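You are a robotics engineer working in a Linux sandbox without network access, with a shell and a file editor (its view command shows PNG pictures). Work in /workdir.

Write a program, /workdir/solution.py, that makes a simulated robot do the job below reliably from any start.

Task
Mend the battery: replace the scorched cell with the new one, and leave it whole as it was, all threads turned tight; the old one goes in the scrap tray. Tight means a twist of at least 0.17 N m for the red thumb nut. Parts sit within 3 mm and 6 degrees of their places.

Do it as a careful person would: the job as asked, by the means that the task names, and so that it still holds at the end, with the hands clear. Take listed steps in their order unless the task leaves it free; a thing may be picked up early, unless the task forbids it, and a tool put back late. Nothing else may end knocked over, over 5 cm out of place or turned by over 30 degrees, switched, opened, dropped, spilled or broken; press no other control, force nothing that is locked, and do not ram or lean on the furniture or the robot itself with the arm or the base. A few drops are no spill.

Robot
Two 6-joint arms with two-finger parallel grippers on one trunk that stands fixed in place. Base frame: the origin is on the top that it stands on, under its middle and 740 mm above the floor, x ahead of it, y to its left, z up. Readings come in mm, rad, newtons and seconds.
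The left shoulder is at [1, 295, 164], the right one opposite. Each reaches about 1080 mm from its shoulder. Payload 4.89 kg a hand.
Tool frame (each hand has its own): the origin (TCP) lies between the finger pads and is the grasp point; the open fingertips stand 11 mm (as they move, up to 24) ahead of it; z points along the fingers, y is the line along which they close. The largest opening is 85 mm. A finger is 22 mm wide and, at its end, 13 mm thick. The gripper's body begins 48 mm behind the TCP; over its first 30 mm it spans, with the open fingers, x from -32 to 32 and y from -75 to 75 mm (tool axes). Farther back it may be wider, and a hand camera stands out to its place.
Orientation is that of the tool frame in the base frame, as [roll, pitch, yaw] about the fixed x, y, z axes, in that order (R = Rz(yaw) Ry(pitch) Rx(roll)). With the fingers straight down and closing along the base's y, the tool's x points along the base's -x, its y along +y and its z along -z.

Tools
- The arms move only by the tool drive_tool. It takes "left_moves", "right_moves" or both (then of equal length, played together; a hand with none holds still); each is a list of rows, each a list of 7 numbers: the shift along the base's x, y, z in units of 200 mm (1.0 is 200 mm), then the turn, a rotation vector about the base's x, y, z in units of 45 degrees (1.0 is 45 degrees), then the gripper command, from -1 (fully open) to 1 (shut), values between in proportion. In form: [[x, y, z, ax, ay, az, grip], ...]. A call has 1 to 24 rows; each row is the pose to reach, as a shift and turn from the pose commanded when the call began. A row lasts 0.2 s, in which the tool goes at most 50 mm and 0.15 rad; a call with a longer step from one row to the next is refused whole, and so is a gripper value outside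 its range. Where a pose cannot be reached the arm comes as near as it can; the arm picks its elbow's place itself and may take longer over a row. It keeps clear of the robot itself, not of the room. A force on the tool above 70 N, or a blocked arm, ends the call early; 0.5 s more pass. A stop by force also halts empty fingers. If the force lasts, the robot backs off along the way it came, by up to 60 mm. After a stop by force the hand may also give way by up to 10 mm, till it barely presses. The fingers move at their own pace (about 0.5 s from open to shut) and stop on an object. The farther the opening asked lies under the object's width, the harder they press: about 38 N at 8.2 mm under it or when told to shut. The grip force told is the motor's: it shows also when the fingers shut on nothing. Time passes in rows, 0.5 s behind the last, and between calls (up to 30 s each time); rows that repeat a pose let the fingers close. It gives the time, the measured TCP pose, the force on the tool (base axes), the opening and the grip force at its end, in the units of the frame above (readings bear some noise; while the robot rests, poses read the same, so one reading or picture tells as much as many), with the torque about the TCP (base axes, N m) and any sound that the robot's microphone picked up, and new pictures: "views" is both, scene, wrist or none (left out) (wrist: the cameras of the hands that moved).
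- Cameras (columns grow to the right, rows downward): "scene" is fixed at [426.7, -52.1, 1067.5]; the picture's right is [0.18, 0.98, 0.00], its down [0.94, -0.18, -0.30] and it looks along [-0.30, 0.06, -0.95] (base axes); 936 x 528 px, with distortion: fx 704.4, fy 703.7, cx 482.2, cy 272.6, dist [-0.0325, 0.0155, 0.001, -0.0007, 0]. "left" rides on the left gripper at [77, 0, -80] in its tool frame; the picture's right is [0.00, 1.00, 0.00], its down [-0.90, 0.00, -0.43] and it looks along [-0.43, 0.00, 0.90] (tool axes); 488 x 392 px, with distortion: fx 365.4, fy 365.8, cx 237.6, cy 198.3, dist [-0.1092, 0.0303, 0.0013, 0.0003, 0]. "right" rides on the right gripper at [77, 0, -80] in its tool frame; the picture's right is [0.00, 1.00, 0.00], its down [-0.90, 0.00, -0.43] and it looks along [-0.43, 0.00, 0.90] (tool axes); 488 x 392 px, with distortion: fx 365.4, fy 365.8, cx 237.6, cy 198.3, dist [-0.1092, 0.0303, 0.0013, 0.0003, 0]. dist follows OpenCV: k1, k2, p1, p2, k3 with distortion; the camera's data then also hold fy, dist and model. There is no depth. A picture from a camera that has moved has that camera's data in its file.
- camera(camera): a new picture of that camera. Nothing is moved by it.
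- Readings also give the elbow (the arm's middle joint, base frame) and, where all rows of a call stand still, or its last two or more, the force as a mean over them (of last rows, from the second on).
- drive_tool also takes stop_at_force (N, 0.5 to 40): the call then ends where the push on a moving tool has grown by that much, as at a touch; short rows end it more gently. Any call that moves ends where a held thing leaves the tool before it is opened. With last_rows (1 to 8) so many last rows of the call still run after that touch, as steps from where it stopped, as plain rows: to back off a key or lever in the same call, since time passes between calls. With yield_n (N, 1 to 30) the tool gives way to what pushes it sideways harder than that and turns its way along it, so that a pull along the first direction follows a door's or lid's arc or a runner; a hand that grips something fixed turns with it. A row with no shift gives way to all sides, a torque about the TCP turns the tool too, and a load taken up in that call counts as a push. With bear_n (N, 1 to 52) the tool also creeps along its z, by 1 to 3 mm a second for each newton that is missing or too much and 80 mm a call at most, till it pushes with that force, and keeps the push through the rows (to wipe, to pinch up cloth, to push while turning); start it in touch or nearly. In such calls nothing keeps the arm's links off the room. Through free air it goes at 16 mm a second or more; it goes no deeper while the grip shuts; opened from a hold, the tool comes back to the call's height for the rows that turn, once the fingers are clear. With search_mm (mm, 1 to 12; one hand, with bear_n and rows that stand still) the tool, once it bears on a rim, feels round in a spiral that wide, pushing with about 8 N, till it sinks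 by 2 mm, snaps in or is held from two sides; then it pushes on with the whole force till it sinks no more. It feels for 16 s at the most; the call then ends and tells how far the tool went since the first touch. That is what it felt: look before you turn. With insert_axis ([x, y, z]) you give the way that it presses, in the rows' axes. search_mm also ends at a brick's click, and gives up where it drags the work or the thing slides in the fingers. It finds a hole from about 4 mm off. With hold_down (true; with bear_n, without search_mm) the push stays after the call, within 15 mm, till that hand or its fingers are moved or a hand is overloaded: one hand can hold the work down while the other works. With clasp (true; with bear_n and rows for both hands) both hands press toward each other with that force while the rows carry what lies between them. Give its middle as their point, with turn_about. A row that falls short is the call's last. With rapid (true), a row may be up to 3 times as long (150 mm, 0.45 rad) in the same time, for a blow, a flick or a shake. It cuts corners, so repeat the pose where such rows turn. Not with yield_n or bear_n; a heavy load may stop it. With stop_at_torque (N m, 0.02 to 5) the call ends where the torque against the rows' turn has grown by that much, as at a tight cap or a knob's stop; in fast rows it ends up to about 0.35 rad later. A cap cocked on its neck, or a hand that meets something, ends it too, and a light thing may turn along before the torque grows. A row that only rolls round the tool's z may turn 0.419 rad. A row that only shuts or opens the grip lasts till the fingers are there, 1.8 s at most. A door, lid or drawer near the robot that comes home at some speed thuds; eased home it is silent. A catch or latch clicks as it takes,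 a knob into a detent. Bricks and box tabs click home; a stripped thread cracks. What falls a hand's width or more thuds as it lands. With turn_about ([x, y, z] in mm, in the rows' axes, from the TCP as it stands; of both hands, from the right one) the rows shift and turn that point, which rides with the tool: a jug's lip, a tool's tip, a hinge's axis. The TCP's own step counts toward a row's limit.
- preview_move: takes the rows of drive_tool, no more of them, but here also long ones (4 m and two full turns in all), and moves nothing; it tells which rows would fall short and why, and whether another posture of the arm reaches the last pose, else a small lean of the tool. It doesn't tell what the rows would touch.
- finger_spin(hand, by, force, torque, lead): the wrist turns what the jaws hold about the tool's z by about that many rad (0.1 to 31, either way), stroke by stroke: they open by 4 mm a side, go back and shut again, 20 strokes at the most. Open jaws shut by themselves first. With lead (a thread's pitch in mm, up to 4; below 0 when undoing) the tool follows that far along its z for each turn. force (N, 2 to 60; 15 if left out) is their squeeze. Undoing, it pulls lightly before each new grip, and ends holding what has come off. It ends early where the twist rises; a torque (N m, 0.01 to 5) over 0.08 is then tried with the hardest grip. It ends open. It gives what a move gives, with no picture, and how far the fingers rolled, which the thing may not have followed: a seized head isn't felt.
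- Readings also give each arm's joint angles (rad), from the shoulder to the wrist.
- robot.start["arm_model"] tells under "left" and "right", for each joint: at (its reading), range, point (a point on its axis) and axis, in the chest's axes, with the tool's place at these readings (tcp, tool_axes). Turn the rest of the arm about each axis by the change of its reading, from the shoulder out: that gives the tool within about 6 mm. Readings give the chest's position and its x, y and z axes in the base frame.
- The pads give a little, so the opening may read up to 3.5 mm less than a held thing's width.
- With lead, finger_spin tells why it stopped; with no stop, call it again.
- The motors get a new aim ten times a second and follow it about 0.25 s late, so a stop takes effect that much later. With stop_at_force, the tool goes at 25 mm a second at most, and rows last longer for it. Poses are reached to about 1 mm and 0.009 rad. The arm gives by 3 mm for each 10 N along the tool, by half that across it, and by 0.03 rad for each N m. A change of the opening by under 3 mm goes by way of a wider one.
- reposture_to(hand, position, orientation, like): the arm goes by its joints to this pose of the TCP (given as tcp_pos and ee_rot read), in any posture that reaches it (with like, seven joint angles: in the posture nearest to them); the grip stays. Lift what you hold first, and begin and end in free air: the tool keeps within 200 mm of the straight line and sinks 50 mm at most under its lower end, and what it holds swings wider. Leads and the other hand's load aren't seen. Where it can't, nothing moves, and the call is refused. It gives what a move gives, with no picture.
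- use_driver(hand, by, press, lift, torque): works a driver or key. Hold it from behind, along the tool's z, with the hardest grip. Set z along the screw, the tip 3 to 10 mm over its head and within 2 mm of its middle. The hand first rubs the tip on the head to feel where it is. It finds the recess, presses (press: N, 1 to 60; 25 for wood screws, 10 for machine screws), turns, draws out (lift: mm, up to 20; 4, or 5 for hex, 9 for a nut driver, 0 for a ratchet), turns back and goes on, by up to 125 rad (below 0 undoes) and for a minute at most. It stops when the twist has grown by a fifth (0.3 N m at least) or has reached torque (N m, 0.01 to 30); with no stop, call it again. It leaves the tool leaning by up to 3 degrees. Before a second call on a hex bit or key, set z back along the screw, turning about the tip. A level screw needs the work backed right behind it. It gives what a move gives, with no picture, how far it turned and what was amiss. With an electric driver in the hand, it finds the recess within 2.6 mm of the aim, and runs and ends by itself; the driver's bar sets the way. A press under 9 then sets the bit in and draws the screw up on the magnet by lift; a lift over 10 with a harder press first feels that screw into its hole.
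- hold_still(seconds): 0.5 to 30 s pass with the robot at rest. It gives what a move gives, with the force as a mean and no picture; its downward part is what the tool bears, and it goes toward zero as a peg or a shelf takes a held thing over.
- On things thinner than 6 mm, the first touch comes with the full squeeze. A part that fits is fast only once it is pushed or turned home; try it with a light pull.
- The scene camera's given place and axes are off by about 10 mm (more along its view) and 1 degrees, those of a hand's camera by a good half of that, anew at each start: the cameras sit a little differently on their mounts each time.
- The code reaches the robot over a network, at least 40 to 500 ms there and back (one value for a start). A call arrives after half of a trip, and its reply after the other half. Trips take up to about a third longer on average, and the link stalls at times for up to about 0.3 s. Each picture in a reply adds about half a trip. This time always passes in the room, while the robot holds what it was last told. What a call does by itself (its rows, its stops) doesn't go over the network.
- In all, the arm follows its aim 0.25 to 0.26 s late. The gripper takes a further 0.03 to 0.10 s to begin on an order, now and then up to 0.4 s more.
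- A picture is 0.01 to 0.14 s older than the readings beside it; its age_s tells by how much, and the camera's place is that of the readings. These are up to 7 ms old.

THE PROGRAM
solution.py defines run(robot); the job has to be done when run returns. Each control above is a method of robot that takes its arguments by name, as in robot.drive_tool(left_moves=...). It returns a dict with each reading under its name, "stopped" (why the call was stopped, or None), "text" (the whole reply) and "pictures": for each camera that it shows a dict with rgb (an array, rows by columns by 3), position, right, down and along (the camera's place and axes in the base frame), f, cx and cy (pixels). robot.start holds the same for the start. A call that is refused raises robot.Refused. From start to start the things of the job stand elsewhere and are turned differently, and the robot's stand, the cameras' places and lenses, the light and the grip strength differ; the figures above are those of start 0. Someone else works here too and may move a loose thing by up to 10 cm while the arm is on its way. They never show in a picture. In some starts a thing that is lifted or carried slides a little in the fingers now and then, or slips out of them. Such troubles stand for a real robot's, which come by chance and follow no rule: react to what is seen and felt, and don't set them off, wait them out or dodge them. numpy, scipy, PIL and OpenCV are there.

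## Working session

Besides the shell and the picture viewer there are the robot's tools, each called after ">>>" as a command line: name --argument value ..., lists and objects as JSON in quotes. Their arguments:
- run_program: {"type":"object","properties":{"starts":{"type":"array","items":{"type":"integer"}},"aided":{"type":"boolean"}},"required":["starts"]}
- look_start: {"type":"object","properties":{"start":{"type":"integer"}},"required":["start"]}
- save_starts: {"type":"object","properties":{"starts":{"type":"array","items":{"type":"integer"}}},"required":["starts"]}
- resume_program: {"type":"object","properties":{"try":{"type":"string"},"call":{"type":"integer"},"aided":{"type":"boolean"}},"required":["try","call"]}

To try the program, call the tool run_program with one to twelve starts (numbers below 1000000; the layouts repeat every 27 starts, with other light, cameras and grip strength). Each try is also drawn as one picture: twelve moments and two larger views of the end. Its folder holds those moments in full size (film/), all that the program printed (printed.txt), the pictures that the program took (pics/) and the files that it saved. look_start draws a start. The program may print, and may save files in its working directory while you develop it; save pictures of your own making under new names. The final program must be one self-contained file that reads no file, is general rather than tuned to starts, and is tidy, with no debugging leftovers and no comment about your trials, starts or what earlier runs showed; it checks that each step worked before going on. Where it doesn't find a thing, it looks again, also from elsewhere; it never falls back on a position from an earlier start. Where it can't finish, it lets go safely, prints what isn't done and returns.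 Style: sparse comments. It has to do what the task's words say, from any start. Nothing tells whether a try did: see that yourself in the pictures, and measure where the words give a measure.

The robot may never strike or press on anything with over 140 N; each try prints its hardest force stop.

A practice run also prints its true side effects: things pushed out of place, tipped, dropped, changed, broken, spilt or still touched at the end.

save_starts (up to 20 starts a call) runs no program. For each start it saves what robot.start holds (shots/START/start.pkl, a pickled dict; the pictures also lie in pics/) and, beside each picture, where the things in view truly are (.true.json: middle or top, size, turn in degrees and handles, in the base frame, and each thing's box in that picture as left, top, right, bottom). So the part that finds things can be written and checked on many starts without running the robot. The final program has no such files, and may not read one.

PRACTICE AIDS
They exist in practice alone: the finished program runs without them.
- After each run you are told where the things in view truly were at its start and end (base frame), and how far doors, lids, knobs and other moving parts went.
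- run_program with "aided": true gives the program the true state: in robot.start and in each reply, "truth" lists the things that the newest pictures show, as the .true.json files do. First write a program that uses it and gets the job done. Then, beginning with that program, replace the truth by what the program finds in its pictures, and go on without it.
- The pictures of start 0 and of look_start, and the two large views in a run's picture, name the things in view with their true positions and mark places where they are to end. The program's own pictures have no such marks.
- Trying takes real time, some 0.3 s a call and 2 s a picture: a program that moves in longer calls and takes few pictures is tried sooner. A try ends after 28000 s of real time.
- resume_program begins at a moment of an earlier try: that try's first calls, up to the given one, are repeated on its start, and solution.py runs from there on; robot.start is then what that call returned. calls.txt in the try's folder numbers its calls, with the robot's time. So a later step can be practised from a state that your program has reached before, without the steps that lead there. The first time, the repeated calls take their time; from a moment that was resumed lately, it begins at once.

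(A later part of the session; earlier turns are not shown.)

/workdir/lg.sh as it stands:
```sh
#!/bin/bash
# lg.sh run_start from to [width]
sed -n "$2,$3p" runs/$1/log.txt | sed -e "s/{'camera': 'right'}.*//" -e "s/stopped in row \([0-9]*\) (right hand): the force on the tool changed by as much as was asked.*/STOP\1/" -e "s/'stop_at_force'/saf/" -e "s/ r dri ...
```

>>> run_program --starts '[18,19,20,25,0,3,9,10]' --aided true

```text
start 18: the program ran to its end; ended at 803 s after 402 calls; force stops 0; side effects: none; picture: runs/019_start18/film.png
truly, at the start (base frame, mm): green cell middle [154.0, -28.0, 45.0], turned 90.0 degrees; green cell middle [154.0, -4.0, 45.0], turned 90.0 degrees; green cell middle [154.0, 20.0, 45.0], turned 90.0 degrees; green cell middle [154.0, 44.0, 45.0], turned 90.0 degrees; new cell middle [175.0, 153.0, 9.0], turned 2.0 degrees; orange pack lid middle [130.0, 20.0, 91.0], turned 90.0 degrees; red thumb nut middle [130.0, -20.0, 92.0], turned 90.0 degrees; red thumb nut middle [130.0, 60.0, 92.0], turned 90.0 degrees; scorched cell middle [154.0, 68.0, 45.0], turned 90.0 degrees; scrap tray top [73.0, 221.0, 4.0], turned 87.0 degrees; green sample tube middle [245.0, 563.0, 42.0], turned 90.0 degrees; purple sample tube middle [245.0, 619.0, 42.0], turned 90.0 degrees; red sample tube middle [245.0, 675.0, 42.0], turned 90.0 degrees; cell holder middle [130.0, 20.0, 54.0], turned 90.0 degrees
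truly, at the end (base frame, mm): green cell middle [106.0, -29.0, 45.0], turned 89.0 degrees; green cell middle [106.0, -5.0, 45.0], turned 91.0 degrees; green cell middle [106.0, 20.0, 45.0], turned 90.0 degrees; green cell middle [106.0, 44.0, 45.0], turned 90.0 degrees; green cell middle [106.0, 68.0, 45.0], turned 90.0 degrees; orange pack lid middle [130.0, 20.0, 91.0], turned 90.0 degrees; red thumb nut middle [151.0, -120.0, 8.0], turned 43.0 degrees; red thumb nut middle [204.0, -120.0, 8.0], turned 60.0 degrees; scorched cell middle [73.0, 220.0, 37.0], turned 129.0 degrees; scrap tray top [73.0, 221.0, 4.0], turned 87.0 degrees; cell holder middle [130.0, 20.0, 54.0], turned 90.0 degrees; scrap tray middle [73.0, 221.0, 15.0], turned 87.0 degrees; battery pack leaflet middle [-173.0, 60.0, 133.0], turned 93.0 degrees
Done: find the pack.
Done: get the new cell ready.
Trouble: the held thing has slipped.
Done: take the first nut off.
Done: take the second nut off.
Done: take the lid off.
Done: find the scorched cell.
Done: put the scorched cell in the scrap tray.
Trouble: the held thing has slipped.
Done: put the new cell in.
Done: put the lid on.
Trouble: the nut was not found.
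Trouble: the nut was not found.
Trouble: the nut was not found.
Trouble: the nut was not found.
Trouble: the nut was not found.
Trouble: the nut was not found.
Trouble: the nut was not found.
Trouble: the nut was not found.
Trouble: the nut was not found.
Trouble: the hand cannot withdraw.
Stopped, as the step failed again and again. Not done: screw the first nut tight; screw the second nut tight; check the first nut again; withdraw the hand.

start 19: the program ran to its end; ended at 950 s after 440 calls; force stops 0; side effects: none; picture: runs/019_start19/film.png
truly, at the start (base frame, mm): green cell middle [154.0, -128.0, 45.0], turned 90.0 degrees; green cell middle [154.0, -104.0, 45.0], turned 90.0 degrees; green cell middle [154.0, -80.0, 45.0], turned 90.0 degrees; green cell middle [154.0, -56.0, 45.0], turned 90.0 degrees; new cell middle [87.0, -264.0, 33.0], turned 153.0 degrees; green cell middle [106.0, -32.0, 45.0], turned 90.0 degrees; orange pack lid middle [130.0, -80.0, 91.0], turned 90.0 degrees; red thumb nut middle [130.0, -120.0, 92.0], turned 90.0 degrees; red thumb nut middle [130.0, -40.0, 92.0], turned 90.0 degrees; scorched cell middle [154.0, -32.0, 45.0], turned 90.0 degrees; scrap tray top [83.0, 121.0, 4.0], turned 86.0 degrees
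truly, at the end (base frame, mm): green cell middle [153.0, -129.0, 45.0], turned 90.0 degrees; green cell middle [154.0, -105.0, 45.0], turned 90.0 degrees; green cell middle [154.0, -81.0, 45.0], turned 89.0 degrees; green cell middle [155.0, -56.0, 45.0], turned 89.0 degrees; new cell middle [155.0, -32.0, 45.0], turned 112.0 degrees; green cell middle [107.0, -31.0, 45.0], turned 90.0 degrees; orange pack lid middle [129.0, -79.0, 91.0], turned 89.0 degrees; red thumb nut middle [129.0, -120.0, 92.0], turned 7.0 degrees; red thumb nut middle [131.0, -40.0, 92.0], turned 101.0 degrees; scorched cell middle [83.0, 120.0, 37.0], turned 126.0 degrees; scrap tray top [83.0, 121.0, 4.0], turned 86.0 degrees; cell holder middle [130.0, -80.0, 54.0], turned 89.0 degrees; scrap tray middle [83.0, 121.0, 15.0], turned 86.0 degrees
Done: find the pack.
Done: get the new cell ready.
Done: take the first nut off.
Done: take the second nut off.
Done: take the lid off.
Done: find the scorched cell.
Done: put the scorched cell in the scrap tray.
Done: put the new cell in.
Trouble: the lid does not sit on the pack.
Done: put the lid on.
The nut holds 0.26 N m.
Done: screw the first nut tight.
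The nut holds 0.25 N m.
Done: screw the second nut tight.
The nut holds 0.29 N m.
Done: check the first nut again.
Done: withdraw the hand.

start 20: the program ran to its end; ended at 955 s after 440 calls; force stops 0; side effects: none; picture: runs/019_start20/film.png
truly, at the start (base frame, mm): green cell middle [154.0, -78.0, 45.0], turned 90.0 degrees; green cell middle [154.0, -54.0, 45.0], turned 90.0 degrees; green cell middle [154.0, -30.0, 45.0], turned 90.0 degrees; green cell middle [154.0, -6.0, 45.0], turned 90.0 degrees; new cell middle [75.0, -190.0, 33.0], turned 20.0 degrees; orange pack lid middle [130.0, -30.0, 91.0], turned 90.0 degrees; red thumb nut middle [130.0, -70.0, 92.0], turned 90.0 degrees; red thumb nut middle [130.0, 10.0, 92.0], turned 90.0 degrees; scorched cell middle [154.0, 18.0, 45.0], turned 90.0 degrees; scrap tray top [126.0, 175.0, 4.0], turned 91.0 degrees
truly, at the end (base frame, mm): green cell middle [153.0, -78.0, 45.0], turned 89.0 degrees; green cell middle [154.0, -54.0, 45.0], turned 88.0 degrees; green cell middle [155.0, -30.0, 45.0], turned 90.0 degrees; green cell middle [155.0, -6.0, 45.0], turned 89.0 degrees; new cell middle [155.0, 18.0, 45.0], turned -54.0 degrees; orange pack lid middle [130.0, -30.0, 91.0], turned 88.0 degrees; red thumb nut middle [129.0, -70.0, 92.0], turned 54.0 degrees; red thumb nut middle [131.0, 10.0, 92.0], turned 121.0 degrees; scorched cell middle [126.0, 176.0, 37.0], turned 130.0 degrees; scrap tray top [126.0, 175.0, 4.0], turned 91.0 degrees; cell holder middle [130.0, -30.0, 54.0], turned 89.0 degrees; scrap tray middle [126.0, 175.0, 15.0], turned 91.0 degrees
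Done: find the pack.
Done: get the new cell ready.
Done: take the first nut off.
Done: take the second nut off.
Done: take the lid off.
Done: find the scorched cell.
Done: put the scorched cell in the scrap tray.
Done: put the new cell in.
Done: put the lid on.
The nut holds 0.25 N m.
Done: screw the first nut tight.
The nut holds 0.27 N m.
Done: screw the second nut tight.
The nut holds 0.26 N m.
Done: check the first nut again.
Done: withdraw the hand.

start 25: the program ran to its end; ended at 131 s after 74 calls; force stops 0; side effects: none; picture: runs/019_start25/film.png
truly, at the start (base frame, mm): green cell middle [104.0, -178.0, 45.0], turned 90.0 degrees; green cell middle [104.0, -154.0, 45.0], turned 90.0 degrees; green cell middle [104.0, -130.0, 45.0], turned 90.0 degrees; green cell middle [104.0, -106.0, 45.0], turned 90.0 degrees; new cell middle [-21.0, -182.0, 33.0], turned -67.0 degrees; green cell middle [56.0, -106.0, 45.0], turned 90.0 degrees; green cell middle [56.0, -82.0, 45.0], turned 90.0 degrees; orange pack lid middle [80.0, -130.0, 91.0], turned 90.0 degrees; red thumb nut middle [80.0, -170.0, 92.0], turned 90.0 degrees; red thumb nut middle [80.0, -90.0, 92.0], turned 90.0 degrees; scorched cell middle [104.0, -82.0, 45.0], turned 90.0 degrees; scrap tray top [87.0, 142.0, 4.0], turned 78.0 degrees
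truly, at the end (base frame, mm): green cell middle [104.0, -178.0, 45.0], turned 90.0 degrees; green cell middle [104.0, -154.0, 45.0], turned 90.0 degrees; green cell middle [104.0, -130.0, 45.0], turned 90.0 degrees; green cell middle [104.0, -106.0, 45.0], turned 90.0 degrees; new cell middle [-21.0, -182.0, 33.0], turned -67.0 degrees; green cell middle [56.0, -106.0, 45.0], turned 90.0 degrees; green cell middle [56.0, -82.0, 45.0], turned 90.0 degrees; orange pack lid middle [80.0, -130.0, 91.0], turned 90.0 degrees; red thumb nut middle [80.0, -170.0, 92.0], turned 90.0 degrees; red thumb nut middle [80.0, -90.0, 92.0], turned 90.0 degrees; scorched cell middle [104.0, -82.0, 45.0], turned 90.0 degrees; scrap tray top [87.0, 142.0, 4.0], turned 78.0 degrees; cell holder middle [80.0, -130.0, 54.0], turned 90.0 degrees; scrap tray middle [87.0, 142.0, 15.0], turned 78.0 degrees
Trouble: the pack was not seen well.
Trouble: the pack was not seen well.
Trouble: the pack was not seen well.
Trouble: the pack was not seen well.
Trouble: the pack was not seen well.
Trouble: the pack was not seen well.
Trouble: the pack was not seen well.
Trouble: the pack was not seen well.
Trouble: the pack was not seen well.
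Stopped, as the step failed again and again. Not done: find the pack; get the new cell ready; take the first nut off; take the second nut off; take the lid off; find the scorched cell; put the scorched cell in the scrap tray; put the new cell in; put the lid on; screw the first nut tight; screw the second nut tight; check the first nut again; withdraw the hand.

start 0: the program ran to its end; ended at 1008 s after 601 calls; force stops 0; side effects: none; picture: runs/019_start0/film.png
truly, at the start (base frame, mm): green cell middle [154.0, -128.0, 45.0], turned 90.0 degrees; green cell middle [154.0, -104.0, 45.0], turned 90.0 degrees; green cell middle [154.0, -80.0, 45.0], turned 90.0 degrees; green cell middle [154.0, -56.0, 45.0], turned 90.0 degrees; new cell middle [157.0, -239.0, 33.0], turned -81.0 degrees; orange pack lid middle [130.0, -80.0, 91.0], turned 90.0 degrees; red thumb nut middle [130.0, -120.0, 92.0], turned 90.0 degrees; red thumb nut middle [130.0, -40.0, 92.0], turned 90.0 degrees; scorched cell middle [154.0, -32.0, 45.0], turned 90.0 degrees; scrap tray top [28.0, 147.0, 4.0], turned -79.0 degrees
truly, at the end (base frame, mm): green cell middle [153.0, -128.0, 45.0], turned 89.0 degrees; green cell middle [154.0, -104.0, 45.0], turned 89.0 degrees; green cell middle [154.0, -80.0, 45.0], turned 89.0 degrees; green cell middle [155.0, -56.0, 45.0], turned 88.0 degrees; new cell middle [155.0, -32.0, 45.0], turned -124.0 degrees; orange pack lid middle [130.0, -79.0, 91.0], turned 89.0 degrees; red thumb nut middle [129.0, -120.0, 92.0], turned 122.0 degrees; red thumb nut middle [131.0, -40.0, 92.0], turned 121.0 degrees; scorched cell middle [25.0, 165.0, 37.0], turned 130.0 degrees; scrap tray top [28.0, 147.0, 4.0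], turned -79.0 degrees; cell holder middle [130.0, -80.0, 54.0], turned 89.0 degrees; scrap tray middle [28.0, 147.0, 15.0], turned -79.0 degrees
Done: find the pack.
Done: get the new cell ready.
Done: take the first nut off.
Done: take the second nut off.
Done: take the lid off.
Done: find the scorched cell.
Done: put the scorched cell in the scrap tray.
Done: put the new cell in.
Trouble: the lid does not sit on the pack.
Done: put the lid on.
Trouble: the nut is not where it was.
The nut holds 0.25 N m.
Done: screw the first nut tight.
The nut holds 0.26 N m.
Done: screw the second nut tight.
The nut holds 0.24 N m.
Done: check the first nut again.
Done: withdraw the hand.

start 3: the program ran to its end; ended at 965 s after 416 calls; force stops 0; side effects: none; picture: runs/019_start3/film.png
truly, at the start (base frame, mm): green cell middle [154.0, -128.0, 45.0], turned 90.0 degrees; green cell middle [154.0, -104.0, 45.0], turned 90.0 degrees; green cell middle [154.0, -80.0, 45.0], turned 90.0 degrees; green cell middle [154.0, -56.0, 45.0], turned 90.0 degrees; new cell middle [278.0, -4.0, 33.0], turned 171.0 degrees; green cell middle [106.0, -56.0, 45.0], turned 90.0 degrees; green cell middle [106.0, -32.0, 45.0], turned 90.0 degrees; orange pack lid middle [130.0, -80.0, 91.0], turned 90.0 degrees; red thumb nut middle [130.0, -120.0, 92.0], turned 90.0 degrees; red thumb nut middle [130.0, -40.0, 92.0], turned 90.0 degrees; scorched cell middle [154.0, -32.0, 45.0], turned 90.0 degrees; scrap tray top [60.0, 149.0, 4.0], turned 69.0 degrees
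truly, at the end (base frame, mm): green cell middle [153.0, -129.0, 45.0], turned 89.0 degrees; green cell middle [154.0, -104.0, 45.0], turned 90.0 degrees; green cell middle [154.0, -80.0, 45.0], turned 90.0 degrees; green cell middle [154.0, -56.0, 45.0], turned 90.0 degrees; new cell middle [155.0, -32.0, 45.0], turned 128.0 degrees; green cell middle [106.0, -55.0, 45.0], turned 89.0 degrees; green cell middle [107.0, -31.0, 45.0], turned 90.0 degrees; orange pack lid middle [130.0, -79.0, 91.0], turned 90.0 degrees; red thumb nut middle [129.0, -120.0, 92.0], turned 46.0 degrees; red thumb nut middle [131.0, -40.0, 92.0], turned 130.0 degrees; scorched cell middle [60.0, 150.0, 37.0], turned 130.0 degrees; scrap tray top [60.0, 149.0, 4.0], turned 69.0 degrees; cell holder middle [130.0, -80.0, 54.0], turned 89.0 degrees; scrap tray middle [60.0, 149.0, 15.0], turned 69.0 degrees
Done: find the pack.
Done: get the new cell ready.
Done: take the first nut off.
Done: take the second nut off.
Done: take the lid off.
Done: find the scorched cell.
Done: put the scorched cell in the scrap tray.
Done: put the new cell in.
Trouble: the lid is not where it was.
Done: put the lid on.
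The nut holds 0.27 N m.
Done: screw the first nut tight.
The nut holds 0.29 N m.
Done: screw the second nut tight.
The nut holds 0.25 N m.
Done: check the first nut again.
Done: withdraw the hand.

start 9: the program ran to its end; ended at 949 s after 426 calls; force stops 0; side effects: none; picture: runs/019_start9/film.png
truly, at the start (base frame, mm): green cell middle [154.0, -128.0, 45.0], turned 90.0 degrees; green cell middle [154.0, -104.0, 45.0], turned 90.0 degrees; green cell middle [154.0, -80.0, 45.0], turned 90.0 degrees; green cell middle [154.0, -56.0, 45.0], turned 90.0 degrees; new cell middle [263.0, 26.0, 33.0], turned -75.0 degrees; green cell middle [106.0, -56.0, 45.0], turned 90.0 degrees; green cell middle [106.0, -32.0, 45.0], turned 90.0 degrees; orange pack lid middle [130.0, -80.0, 91.0], turned 90.0 degrees; red thumb nut middle [130.0, -120.0, 92.0], turned 90.0 degrees; red thumb nut middle [130.0, -40.0, 92.0], turned 90.0 degrees; scorched cell middle [154.0, -32.0, 45.0], turned 90.0 degrees; scrap tray top [34.0, 132.0, 4.0], turned 85.0 degrees
truly, at the end (base frame, mm): green cell middle [153.0, -129.0, 45.0], turned 90.0 degrees; green cell middle [154.0, -105.0, 45.0], turned 90.0 degrees; green cell middle [154.0, -81.0, 45.0], turned 89.0 degrees; green cell middle [155.0, -57.0, 45.0], turned 89.0 degrees; new cell middle [155.0, -32.0, 45.0], turned -57.0 degrees; green cell middle [106.0, -55.0, 45.0], turned 90.0 degrees; green cell middle [107.0, -31.0, 45.0], turned 90.0 degrees; orange pack lid middle [130.0, -80.0, 91.0], turned 88.0 degrees; red thumb nut middle [129.0, -120.0, 92.0], turned 41.0 degrees; red thumb nut middle [131.0, -40.0, 92.0], turned 69.0 degrees; scorched cell middle [35.0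, 152.0, 37.0], turned 71.0 degrees; scrap tray top [34.0, 132.0, 4.0], turned 85.0 degrees; cell holder middle [130.0, -80.0, 54.0], turned 89.0 degrees; scrap tray middle [34.0, 132.0, 15.0], turned 85.0 degrees
Done: find the pack.
Done: get the new cell ready.
Trouble: the held thing has slipped.
Done: take the first nut off.
Done: take the second nut off.
Done: take the lid off.
Done: find the scorched cell.
Done: put the scorched cell in the scrap tray.
Done: put the new cell in.
Done: put the lid on.
Trouble: the nut is not where it was.
The nut holds 0.25 N m.
Done: screw the first nut tight.
The nut holds 0.27 N m.
Done: screw the second nut tight.
The nut holds 0.26 N m.
Done: check the first nut again.
Done: withdraw the hand.

start 10: the program ran to its end; ended at 146 s after 74 calls; force stops 0; side effects: none; picture: runs/019_start10/film.png
truly, at the start (base frame, mm): new cell middle [195.0, 140.0, 33.0], turned -24.0 degrees; orange pack lid middle [80.0, -130.0, 91.0], turned 90.0 degrees; red thumb nut middle [80.0, -170.0, 92.0], turned 90.0 degrees; red thumb nut middle [80.0, -90.0, 92.0], turned 90.0 degrees; scrap tray top [70.0, 137.0, 4.0], turned 108.0 degrees
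truly, at the end (base frame, mm): green cell middle [104.0, -178.0, 45.0], turned 90.0 degrees; green cell middle [104.0, -154.0, 45.0], turned 90.0 degrees; green cell middle [104.0, -130.0, 45.0], turned 90.0 degrees; green cell middle [104.0, -106.0, 45.0], turned 90.0 degrees; new cell middle [195.0, 140.0, 33.0], turned -24.0 degrees; orange pack lid middle [80.0, -130.0, 91.0], turned 90.0 degrees; red thumb nut middle [80.0, -170.0, 92.0], turned 90.0 degrees; red thumb nut middle [80.0, -90.0, 92.0], turned 90.0 degrees; scorched cell middle [104.0, -82.0, 45.0], turned 90.0 degrees; scrap tray top [70.0, 137.0, 4.0], turned 108.0 degrees; cell holder middle [80.0, -130.0, 54.0], turned 90.0 degrees; scrap tray middle [70.0, 137.0, 15.0], turned 108.0 degrees
Trouble: the pack was not seen well.
Trouble: the pack was not seen well.
Trouble: the pack was not seen well.
Trouble: the pack was not seen well.
Trouble: the pack was not seen well.
Trouble: the pack was not seen well.
Trouble: the pack was not seen well.
Trouble: the pack was not seen well.
Trouble: the pack was not seen well.
Stopped, as the step failed again and again. Not done: find the pack; get the new cell ready; take the first nut off; take the second nut off; take the lid off; find the scorched cell; put the scorched cell in the scrap tray; put the new cell in; put the lid on; screw the first nut tight; screw the second nut tight; check the first nut again; withdraw the hand.
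```

```bash
cd /workdir; ./lg.sh 019_start10 1 45 190
```

```text
 5.6 1 l drive [549.3 147.8 419.1] yaw -160 lean 0.2 gap 85.2 F [0.8 0.4 0.5] Tz 0.00 
 11.1 3 [292.9 -227.3 325.5] yaw -31 lean 0.1 gap 85.2 F [-0.4 0. -0.1] Tz -0.02 
 13.0 4 [262.6 -148.9 329.2] yaw -0 lean 0.1 gap 85.2 F [0.8 -0.5 0.1] Tz 0.03 
 13.0 5 r camer 
 13.0 > sight (lid, (0.95, [84.6 -130.7 80.5]  yaw -179))
 17.3 7 [257.2 147. 328.9] yaw 0 lean 0.1 gap 85.2 F [-1.2 -0.5 0.1] Tz -0.01 
 17.3 8 r camer 
 17.3 > sight (lid, (0.84, [89.3 -131.4 80.5]  yaw -179))
 17.3 ##### Trouble: the pack was not seen well.
 24.0 10 [236.7 -16.9 290.3] yaw -148 lean 0.2 gap 85.2 F [0.5 0.1 -0.2] Tz 0.02 
 27.7 11 [219.4 -130. 258.8] yaw -250 lean 0.6 gap 85.2 F [-0.5 -0.2 0.1] Tz -0.01 
 27.7 12 r camer 
 27.7 > sight (lid, (0.90, [86.1 -120.7 80.5]  yaw -179))
 33.7 14 [219.8 142.9 260.6] yaw -105 lean 0.1 gap 85.2 F [-0.4 0.7 -0.3] Tz 0.01 
 35.2 15 [220.5 169.2 258.4] yaw -90 lean 0.6 gap 85.2 F [0. 0. -0.1] Tz -0.01 
 35.2 16 r camer 
 35.2 > sight (lid, None)
 35.2 ##### Trouble: the pack was not seen well.
 41.3 18 [220.4 -101.6 260.7] yaw -235 lean 0.4 gap 85.2 F [0. -0.5 -0.4] Tz 0.02 
 42.8 19 [221.7 -130. 259.8] yaw -250 lean 0.4 gap 85.2 F [0.2 0.3 -0.8] Tz -0.02 
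 42.8 20 r camer 
 42.8 > sight (lid, (0.90, [86.6 -120.6 80.5]  yaw -179))
 48.9 22 [218.1 140. 259.3] yaw -105 lean 0.4 gap 85.2 F [0. 0.4 -0.3] Tz -0.01 
 50.4 23 [221.1 171.2 260.2] yaw -90 lean 0.2 gap 85.2 F [-0.4 -0.3 0. ] Tz 0.03 
 50.4 24 r camer 
 50.4 > sight (lid, None)
 50.4 ##### Trouble: the pack was not seen well.
 56.6 26 [218.2 -103.1 259.9] yaw -235 lean 0.1 gap 85.2 F [0.3 -0.1 1. ] Tz -0.05 
 58.1 27 [219.9 -128.4 260.9] yaw -250 lean 0.2 gap 85.2 F [0.4 -0.2 0.2] Tz 0.00 
 58.1 28 r camer 
 58.1 > sight (lid, (0.91, [86.7 -120.8 80.5]  yaw -179))
 64.4 30 [221.6 142.2 259.7] yaw -105 lean 0.1 gap 85.2 F [0.8 0.8 0.9] Tz -0.02 
 65.9 31 [220.1 168.6 260. ] yaw -90 lean 0.3 gap 85.2 F [0.1 0.9 0.1] Tz 0.01 
 65.9 32 r camer 
 65.9 > sight (lid, None)
 65.9 ##### Trouble: the pack was not seen well.
 72.1 34 [219.9 -101.9 259.8] yaw -235 lean 0.4 gap 85.2 F [1.5 -0.2 -0.3] Tz -0.03 
 73.6 35 [219.7 -129.4 259.8] yaw -250 lean 0.3 gap 85.2 F [0.2 0.5 0. ] Tz 0.00 
 73.6 36 r camer 
 73.6 > sight (lid, (0.91, [86.5 -120.9 80.5]  yaw -179))
 80.1 38 [220. 141.7 261.2] yaw -105 lean 0.2 gap 85.2 F [0.1 -0.5 -0.3] Tz 0.00 
 81.6 39 [219.8 171.3 258.8] yaw -90 lean 0.4 gap 85.2 F [-0.4 0.6 0.4] Tz -0.04 
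 81.6 40 r camer 
 81.6 > sight (lid, None)
 81.6 ##### Trouble: the pack was not seen well.
```

```bash
cd /workdir; n=$(grep -n "Done: put the lid on" runs/019_start18/log.txt | cut -d: -f1); ./lg.sh 019_start18 $((n-25)) $((n+20)) 220
```

```text
 643.0 361 [264.7 19.1 34.3] yaw -90 lean 0.3 gap 14.0 F [0.5 0.5 0.5] Tz -0.01 
 644.6 362 {saf: 8.0} [264.3 20. 37.6] yaw -90 lean 0.4 gap 14.0 F [-0.4 -0.5 -0.3] Tz 0.02 
 646.1 363 r hold_ {seconds: 1.0} [264.3 20. 37.6] yaw -90 lean 0.4 gap 14.0 F [0.9 0.4 -0.3] Tz -0.01 
 647.5 364 {saf: 4.5} [264.5 19.9 41.5] yaw -90 lean 0.4 gap 14.0 F [-0.6 0.4 -1. ] Tz 0.02 
 649.2 366 [264.7 18.5 151.1] yaw -90 lean 0.3 gap 14.0 F [0. -0.1 -1.2] Tz -0.02 
 651.2 367 [129.6 21.4 154. ] yaw -90 lean 0.3 gap 14.0 F [-0.5 -0.8 -0.8] Tz -0.01 
 651.2 368 r camer 
 651.2 > carry_over (lid, SLIDE, [0.5 -0.3 -0.5], (90.0, 0))
 652.2 369 {saf: 5.0} [130.4 20.3 159.3] yaw -90 lean 0.2 gap 14.0 F [0.5 0.2 0.3] Tz 0.01 
 654.2 370 {saf: 3.0} [129.8 19.6 140.1] yaw -90 lean 0.3 gap 14.0 F [-1.1 -0.1 -1. ] Tz 0.01 
 655.1 371 [129.9 19.5 141. ] yaw -90 lean 0.3 gap 14.0 F [0.4 0.4 -1.2] Tz -0.02 
 656.9 372 {saf: 3.0} [129.6 19.9 135.3] yaw -90 lean 0.3 gap 14.0 F [-0.1 -0.8 -0.2] Tz 0.00 STOP6
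 660.5 373 {saf: 3.0} [130.4 20.5 111.5] yaw -90 lean 0.0 gap 14.0 F [0. -0.5 0.1] Tz -0.05 STOP15
 661.7 374 {saf: 3.0} [130.4 20.5 111.5] yaw -90 lean 0.0 gap 14.0 F [0.1 -0.9 0.9] Tz -0.02 STOP3
 662.6 375 [130.4 20.5 111.5] yaw -90 lean 0.0 gap 29.9 F [0.1 0.2 -0.2] Tz 0.03 
 663.7 377 [129.4 20.7 143.6] yaw -90 lean 0.1 gap 29.9 F [-0.6 -0.3 -0.3] Tz -0.01 
 665.0 378 [131.9 20.6 165.7] yaw -90 lean 0.0 gap 85.2 F [-0.3 -0.1 0. ] Tz -0.01 
 665.0 379 r camer 
 665.0 > sight (lid, (0.99, [130.3 20.4 81. ]  yaw -0))
 667.0 381 [188.5 20.3 165. ] yaw -90 lean 0.5 gap 85.2 F [-0.4 0. 0.6] Tz -0.04 
 670.3 382 [191.7 20.2 165.9] yaw -180 lean 0.1 gap 85.2 F [0. 0.6 -0.1] Tz -0.02 
 671.7 383 [129.1 20.5 165.4] yaw -180 lean 0.2 gap 85.2 F [-0.2 -0.4 -0.3] Tz -0.04 
 671.7 384 r camer 
 671.7 > sight (lid, (0.91, [171.1 74.2 3.5]  yaw 90))
 671.7 > locate (lid, True, [130.4 20.5 80.2]  yaw -0, TRUE, [([130.0, 20.0, 91.0], 90.0, 0)])
 671.7 ##### Done: put the lid on.
 686.2 385 l drive [550.7 148.4 419.5] yaw -228 lean 0.4 gap 85.2 F [-0.5 -0.6 -0.6] Tz -0.01 
 694.3 386 l drive [551.9 148.8 420.3] yaw -228 lean 0.4 gap 85.2 F [-0.6 0.2 0.4] Tz 0.00 
 694.3 ##### Trouble: the nut was not found.
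 700.1 387 l drive [656.9 -53.9 420.4] yaw -251 lean 0.7 gap 85.2 F [0. 0.2 -1.3] Tz -0.04 left hand out of reach, approached as far as the arm can: row 9 (row 9: joint 3 at its end (1 is at the shoulder); short by 20.0 
 709.7 388 l drive [657.5 -54. 420.1] yaw -251 lean 0.6 gap 85.2 F [0.7 1.2 0.9] Tz 0.02 
 709.7 ##### Trouble: the nut was not found.
 714.0 389 l drive [657.5 -54. 420.1] yaw -251 lean 0.6 gap 85.2 F [-0.6 0.1 0. ] Tz 0.00 left hand out of reach, approached as far as the arm can: row 1 (row 1: joint 3 at its end (1 is at the shoulder); short by 28.0 m
 722.8 390 l drive [658.5 -53.4 420.1] yaw -252 lean 0.8 gap 85.2 F [0.8 -0.6 0. ] Tz 0.00 
 722.8 ##### Trouble: the nut was not found.
 727.1 391 l drive [658.4 -54.4 419.8] yaw -252 lean 0.8 gap 85.2 F [0.4 0.9 -0.2] Tz -0.04 left hand out of reach, approached as far as the arm can: row 1 (row 1: joint 3 at its end (1 is at the shoulder); short by 27.0
 736.0 392 l drive [659.1 -55.2 419.3] yaw -252 lean 0.9 gap 85.2 F [-0.6 -0.3 0. ] Tz -0.01 
 736.0 ##### Trouble: the nut was not found.
 740.4 393 l drive [659.4 -55.9 418.9] yaw -252 lean 1.0 gap 85.2 F [0.3 0.5 0.1] Tz 0.00 left hand out of reach, approached as far as the arm can: row 1 (row 1: joint 3 at its end (1 is at the shoulder); short by 27.0 m
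 749.6 394 l drive [660.4 -56.7 418.9] yaw -252 lean 1.3 gap 85.2 F [-0.6 0. 0.1] Tz 0.02 
 749.6 ##### Trouble: the nut was not found.
 753.8 395 l drive [661.3 -56.5 418.8] yaw -252 lean 1.2 gap 85.2 F [0.1 -0.3 -0.4] Tz 0.00 left hand out of reach, approached as far as the arm can: row 1 (row 1: joint 3 at its end (1 is at the shoulder); short by 28.0
 762.9 396 l drive [662.1 -56.8 418.4] yaw -252 lean 1.3 gap 85.2 F [0.4 -0.1 -0.1] Tz 0.00 
 762.9 ##### Trouble: the nut was not found.
 766.9 397 l drive [662.1 -56.8 418.3] yaw -252 lean 1.3 gap 85.2 F [0.4 -0.2 -0.1] Tz 0.03 left hand out of reach, approached as far as the arm can: row 1 (row 1: joint 3 at its end (1 is at the shoulder); short by 27.0
 775.7 398 l drive [663.2 -56.4 418.9] yaw -252 lean 1.5 gap 85.2 F [-0.1 0. 0.2] Tz 0.02 
```

```bash
cd /workdir; for r in 019_start19 019_start0; do n=$(grep -n "does not sit on the pack" runs/$r/log.txt | cut -d: -f1); ./lg.sh $r $((n-22)) $((n+16)) 170; echo; done
```

```text
 523.0 238 {saf: 5.0} [129.7 -79.9 159.1] yaw -90 lean 0.1 gap 14.0 F [-0.3 0.8 0. ] Tz 0.01 
 525.2 239 {saf: 3.0} [129.8 -79.8 141.3] yaw -90 lean 0.2 gap 14.0 F [-1. -1. 0.6] Tz 0.00 STOP7
 526.0 240 {saf: 3.0} [129.8 -79.8 141.3] yaw -90 lean 0.2 gap 14.0 F [-1.2 -2. 0.9] Tz 0.00 
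 529.4 241 {saf: 3.0} [129.5 -79.9 118.3] yaw -90 lean 0.1 gap 14.0 F [1. -0.7 0.4] Tz 0.01 STOP14
 530.6 242 {saf: 3.0} [129.5 -79.9 118.3] yaw -90 lean 0.1 gap 14.0 F [0.1 0.1 0.7] Tz -0.01 STOP3
 547.8 243 {bear_n: 8, search_mm: 5} [131.5 -79.7 117.8] yaw -90 lean 0.3 gap 14.0 F [-1.7 1. 7.1] Tz 0.05 the right tool went since the first touch: [1.9, 0.3, -0.4]
 549.6 244 [131.4 -79.8 117.8] yaw -90 lean 0.4 gap 29.7 F [-0.7 -0.1 0.9] Tz -0.01 
 550.8 246 [132. -80.6 140.4] yaw -90 lean 0.4 gap 29.7 F [0.5 -0.1 -0.3] Tz 0.01 
 552.1 247 [131.3 -79.4 172.2] yaw -90 lean 0.1 gap 85.4 F [0.3 1.2 -0.3] Tz 0.00 
 552.1 248 r camer 
 552.1 > sight (lid, (0.97, [131.3 -80. 83.5]  yaw 180))
 556.9 250 [131. -79.8 167.5] yaw -210 lean 0.2 gap 85.4 F [-0.2 0.9 0.3] Tz 0.02 
 556.9 251 r camer 
 556.9 > sight (lid, (0.88, [162.8 -153.1 3.5]  yaw -90))
 556.9 > locate (lid, False, [162.8 -153.1 3.5]  yaw -90, TRUE, [([132.0, -79.0, 91.0], 90.0, 0)])
 562.4 253 [162. -151.5 146.1] yaw -63 lean 0.4 gap 85.4 F [0. 0.7 -0.5] Tz -0.01 
 563.2 254 [163.1 -153. 144.9] yaw -60 lean 0.3 gap 85.4 F [-0.8 0.3 1.2] Tz -0.01 
 563.2 255 r camer 
 563.2 > sight (lid, None)
 566.2 257 [183.3 -112.9 172. ] yaw -0 lean 0.2 gap 85.4 F [0.1 -0.4 -0.8] Tz 0.01 
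 566.2 258 r camer 
 566.2 > sight (lid, None)
 566.2 ##### Trouble: the lid does not sit on the pack.
 568.2 260 [162.9 -152.5 144.8] yaw -0 lean 0.2 gap 85.4 F [0.3 1.2 0.3] Tz 0.04 
 568.2 261 r camer 
 568.2 > sight (lid, None)
 573.0 263 [163.2 -153.7 145.5] yaw -120 lean 0.5 gap 85.4 F [0.3 -0.3 -0.7] Tz -0.02 
 573.0 264 r camer 
 573.0 > sight (lid, (0.83, [387.4 -44.7 3.5]  yaw 91))
 576.1 266 [386.7 -44.4 144.2] yaw -120 lean 0.5 gap 85.4 F [0. -0.1 -0.3] Tz -0.01 
 576.1 267 r camer 
 576.1 > sight (lid, None)
 580.6 269 [260.7 -150.4 330.9] yaw -0 lean 0.2 gap 85.4 F [0.2 -0.3 0.1] Tz 0.00 
 580.6 270 r camer 
 580.6 > sight (lid, (0.99, [132.1 -79.7 83.5]  yaw 180))
 583.4 272 [131.1 -79.7 167.4] yaw -0 lean 0.0 gap 85.4 F [-0.3 -0.9 0.6] Tz -0.01 
 583.4 273 r camer 
 583.4 > sight (lid, (0.98, [132.4 -79.5 83.5]  yaw -180))
 587.9 275 [133.2 -80. 169.5] yaw -120 lean 0.0 gap 85.4 F [0.4 -0.5 -0.3] Tz -0.01 

 549.4 364 [129.7 -79.4 141.3] yaw -90 lean 0.1 gap 13.9 F [-1. -0.2 -1.6] Tz -0.04 
 550.2 365 [129.7 -80.4 140.5] yaw -90 lean 0.1 gap 13.9 F [1. -0.2 -1.2] Tz -0.02 
 551.0 366 [130.8 -79.4 141. ] yaw -90 lean 0.1 gap 13.9 F [-0.6 -0.5 -0.1] Tz 0.02 
 552.8 367 {saf: 3.0} [129.8 -79.8 135.4] yaw -90 lean 0.2 gap 13.9 F [-0.4 -0.1 -1.9] Tz 0.02 STOP6
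 554.0 368 {saf: 3.0} [130. -79.6 135. ] yaw -90 lean 0.1 gap 13.9 F [-0.3 -1. 0.3] Tz 0.00 STOP3
 557.8 369 {bear_n: 8, search_mm: 5} [130.3 -79.4 111.4] yaw -90 lean 0.1 gap 13.9 F [-0.7 0.8 1.1] Tz 0.02 stopped in row 2 (right hand): it sank and bears again, or is 
 558.7 370 [130.3 -79.5 111.4] yaw -90 lean 0.1 gap 29.7 F [-0.1 0.6 -0.3] Tz -0.01 
 559.8 372 [129.4 -79.6 143.3] yaw -90 lean 0.1 gap 29.7 F [0.1 -0.4 -0.9] Tz 0.02 
 561.1 373 [130. -80.2 165.8] yaw -90 lean 0.1 gap 85.1 F [-0.7 0.2 0.8] Tz 0.01 
 561.1 374 r camer 
 561.1 > sight (lid, (0.99, [129.7 -79.3 80.9]  yaw 1))
 566.1 376 [130.9 -79. 164.8] yaw -210 lean 0.3 gap 85.1 F [0. -0.5 -0.3] Tz 0.02 
 566.1 377 r camer 
 566.1 > sight (lid, (0.88, [165.1 -152.6 3.5]  yaw -89))
 566.1 > locate (lid, False, [165.1 -152.6 3.5]  yaw -89, TRUE, [([130.0, -79.0, 91.0], 90.0, 0)])
 568.8 379 [164.1 -152.4 144.5] yaw -240 lean 0.3 gap 85.1 F [0.2 0.3 0. ] Tz 0.00 
 568.8 380 r camer 
 568.8 > sight (lid, None)
 574.0 382 [165.4 -152.5 145.3] yaw -91 lean 0.4 gap 85.1 F [0.3 0.4 -0.2] Tz 0.03 
 575.6 383 [165. -152.3 145.3] yaw -60 lean 0.3 gap 85.1 F [-0.6 -0.1 -0.2] Tz -0.03 
 575.6 384 r camer 
 575.6 > sight (lid, None)
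 575.6 ##### Trouble: the lid does not sit on the pack.
 575.6 386 r camer 
 575.6 > sight (lid, None)
 580.6 388 [165.1 -152.6 145.2] yaw -180 lean 0.0 gap 85.1 F [0. -0.3 0.2] Tz 0.01 
 580.6 389 r camer 
 580.6 > sight (lid, (0.77, [364. -187.4 3.5]  yaw 179))
 583.4 391 [363.4 -187.3 143.7] yaw -210 lean 0.2 gap 85.1 F [-0.6 -0.4 -0.5] Tz -0.01 
 583.4 392 r camer 
 583.4 > sight (lid, None)
 588.3 394 [291.1 -161.7 276.6] yaw -62 lean 0.4 gap 85.1 F [0.1 0. -0.2] Tz 0.02 
 590.7 395 [260.5 -149.6 329. ] yaw -0 lean 0.0 gap 85.1 F [0.3 -0.3 -0.1] Tz -0.01 
 590.7 396 r camer 
 590.7 > sight (lid, (0.98, [131.5 -79.8 83.5]  yaw -180))
 593.5 398 [132. -81. 167.4] yaw -0 lean 0.1 gap 85.1 F [-0.9 -0.6 -0.2] Tz 0.00 
 593.5 399 r camer 
 593.5 > sight (lid, (0.98, [130.9 -79.2 83.5]  yaw -179))
 598.0 401 [130.2 -78. 170.4] yaw -120 lean 0.2 gap 85.1 F [0. 0.1 -1.2] Tz 0.00 
```

```bash
cd /workdir; grep -c preview runs/019_start0/log.txt; grep -n "#####" runs/019_start0/log.txt | head -30; grep preview runs/019_start0/log.txt | awk '{print $1}' | uniq -c | sort -rn | head -5; n=$(grep -n "has slipped" runs/019_start9/log.txt | cut -d: -f1);  ./lg.sh 019_start9 $((n-8)) $((n+40)) 170
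```

```text
116
31:  24.5 ##### Done: find the pack.
176:  98.2 ##### Done: get the new cell ready.
212: 238.2 ##### Done: take the first nut off.
248: 373.1 ##### Done: take the second nut off.
267: 402.5 ##### Done: take the lid off.
274: 409.1 ##### Done: find the scorched cell.
324: 475.9 ##### Done: put the scorched cell in the scrap tray.
360: 520.8 ##### Done: put the new cell in.
405: 575.6 ##### Trouble: the lid does not sit on the pack.
425: 598.0 ##### Done: put the lid on.
440: 616.6 ##### Trouble: the nut is not where it was.
527: 804.6 ##### The nut holds 0.25 N m.
528: 804.6 ##### Done: screw the first nut tight.
606: 985.0 ##### The nut holds 0.26 N m.
607: 985.0 ##### Done: screw the second nut tight.
627:1005.1 ##### The nut holds 0.24 N m.
628:1005.1 ##### Done: check the first nut again.
631:1008.2 ##### Done: withdraw the hand.
    108 36.1
      7 450.2
      1 29.4
 148.2 48 [129.5 -119.8 115.2] yaw -52 lean 0.3 gap 24.9 F [0.1 -0.1 -0.1] Tz 0.02 
 154.8 49 [129.4 -119.6 115.7] yaw -52 lean 0.3 gap 24.9 F [0.6 0.5 -0.4] Tz 0.03 
 156.5 50 {saf: 8.0} [129.7 -119.4 119.5] yaw -52 lean 0.3 gap 24.9 F [-0.6 -0.2 0.6] Tz -0.01 
 158.2 51 r hold_ {seconds: 1.0} [129.7 -119.4 119.4] yaw -52 lean 0.3 gap 24.9 F [-0.6 -0.3 0.7] Tz 0.02 
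 160.1 52 {saf: 4.5} [129.6 -119.3 132.1] yaw -52 lean 0.3 gap 24.9 F [-0.4 0.2 -0.6] Tz -0.02 
 161.8 54 [129.2 -120.3 143.5] yaw -52 lean 0.3 gap 24.9 F [-0.3 -0.4 1.3] Tz 0.03 
 164.3 55 [145.3 70. 144.3] yaw -0 lean 0.1 gap 24.9 F [0.1 0.5 0.6] Tz -0.01 
 167.7 56 {saf: 5.0} [146.1 70.8 84.7] yaw -0 lean 0.1 gap 0.0 F [-0.5 -0.1 -0.2] Tz 0.02 stopped in row 9 (right hand): the held thing left the tool; the commanded pose 
 167.7 ##### Trouble: the held thing has slipped.
 168.6 57 [146.1 70.7 84.6] yaw -0 lean 0.1 gap 0.0 F [0.4 0.2 -0.5] Tz 0.00 
 171.3 58 {saf: 5.0} [146. 70.6 112.2] yaw -0 lean 0.1 gap 0.0 F [-0.6 -0.2 -1. ] Tz -0.03 
 172.6 60 [145.9 70.5 142.2] yaw -0 lean 0.1 gap 0.0 F [0.1 -0.1 -0.6] Tz 0.02 
 174.0 61 [146.1 71. 164.9] yaw -0 lean 0.1 gap 84.9 F [0.8 0.4 -0.4] Tz -0.01 
 174.0 62 r camer 
 174.0 > sight (nut, (0.97, [162.4 81.1 11. ]  yaw 180))
 179.9 64 [162.3 81.3 144. ] yaw -120 lean 0.2 gap 84.9 F [1. 0.4 0.9] Tz 0.01 
 179.9 65 r camer 
 179.9 > sight (nut, (0.96, [162.9 81.5 11. ]  yaw 180))
 179.9 > locate (nut, True, [162.6 81.3 11. ]  yaw 0, TRUE, [([162.0, 81.0, 8.0], -1.0, 0), ([129.0, -40.0, 92.0], 90.0, 0)])
 179.9 ##### Done: take the first nut off.
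 184.8 67 [130.4 -40.4 143.3] yaw -52 lean 0.3 gap 32.9 F [0.1 0.2 0.1] Tz -0.02 
 186.2 68 {saf: 5.0} [129.3 -40. 130.8] yaw -52 lean 0.4 gap 32.3 F [0.3 0.3 0.3] Tz -0.01 
 187.1 69 [130.5 -40.7 131. ] yaw -52 lean 0.3 gap 32.3 F [0. -0.3 0.2] Tz -0.01 
 188.0 70 [129.5 -39.8 131.9] yaw -52 lean 0.5 gap 32.7 F [0.2 -0.8 -0.5] Tz -0.02 
 188.9 71 [129.6 -39.9 131.1] yaw -52 lean 0.2 gap 32.4 F [0. 0. -0.1] Tz -0.02 
 188.9 72 r camer 
 188.9 > refit (nut, [128.9 -40.4 95. ]  yaw -0, was, [129.9 -40.1 95. ]  yaw -0, tool-d, [-0.4 1. -0. ], TRUE, [([162.0, 81.0, 8.0], -1.0, 0), ([129.0, -40.0, 92.0], 90.
 191.4 73 {saf: 4.5} [130.5 -39.7 110.2] yaw -52 lean 0.2 gap 32.4 F [0.7 0. -0.3] Tz 0.02 
 192.3 74 [129.4 -40.6 110.5] yaw -52 lean 0.4 gap 32.9 F [0.2 -0.7 -0.1] Tz -0.01 
 193.2 75 [130.1 -39.8 109.4] yaw -52 lean 0.2 gap 32.3 F [0.6 -0.3 -0.1] Tz -0.04 
 194.0 76 [130.2 -40. 110.5] yaw -52 lean 0.6 gap 32.7 F [-0.2 0.6 0.2] Tz 0.07 
 200.5 77 [129.7 -40.2 110.6] yaw -52 lean 0.6 gap 24.9 F [-0.7 0.2 -0.7] Tz 0.00 
 207.2 78 [129.9 -40.4 110.7] yaw -52 lean 0.6 gap 24.9 F [-0.2 -0.6 -0.1] Tz -0.01 
 214.0 79 [129.9 -40.4 111. ] yaw -52 lean 0.6 gap 24.9 F [-1.2 0.8 0.3] Tz 0.02 
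 220.7 80 [129.7 -40.8 111.5] yaw -52 lean 0.4 gap 24.9 F [-0.6 -0.4 0.5] Tz 0.03 
 227.6 81 [130.2 -39.7 111.7] yaw -52 lean 0.5 gap 24.9 F [-1.7 -0.5 0.1] Tz 0.03 
 234.4 82 [129.8 -40.1 112.4] yaw -52 lean 0.3 gap 24.9 F [-0.5 -0.7 -0.1] Tz 0.03 
 241.5 83 [129.6 -40.2 112.9] yaw -52 lean 0.5 gap 24.9 F [-0.2 -0.5 0.4] Tz 0.01 
 248.2 84 [129.8 -40.3 113.4] yaw -52 lean 0.4 gap 24.3 F [-0.4 2.1 0.1] Tz 0.02 
 254.8 85 [129.5 -40. 113.8] yaw -52 lean 0.6 gap 23.9 F [-0.6 -0.7 0.2] Tz 0.04 
 261.5 86 [129.8 -39.9 114.1] yaw -52 lean 0.5 gap 24.5 F [-0.4 -1.3 0.1] Tz -0.02 
 268.2 87 [130. -40.2 114.6] yaw -52 lean 0.4 gap 24.5 F [0.2 0.2 -0.6] Tz -0.03 
 274.8 88 [129.8 -39.7 114.9] yaw -52 lean 0.3 gap 24.8 F [-0.7 0.5 0. ] Tz 0.05 
 281.5 89 [129.9 -40.1 115.4] yaw -52 lean 0.5 gap 24.8 F [-0.8 -0.4 -1.3] Tz -0.04 
 288.4 90 [129.7 -40.2 116.1] yaw -52 lean 0.6 gap 24.8 F [-0.5 0.1 0.1] Tz 0.00 
 295.0 91 [130.1 -40.1 115.9] yaw -52 lean 0.5 gap 24.8 F [-0.6 -0.1 0.5] Tz 0.01 
 301.9 92 [130.2 -40.3 116.6] yaw -52 lean 0.4 gap 24.8 F [-1.2 -0.3 0.6] Tz 0.01 
 303.6 93 {saf: 8.0} [130.2 -40.3 119.5] yaw -52 lean 0.4 gap 24.8 F [-0.4 0.6 0. ] Tz 0.02 
 305.2 94 r hold_ {seconds: 1.0} [130.2 -40.3 119.4] yaw -52 lean 0.4 gap 24.8 F [-0.2 0.6 0.7] Tz -0.01 
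```

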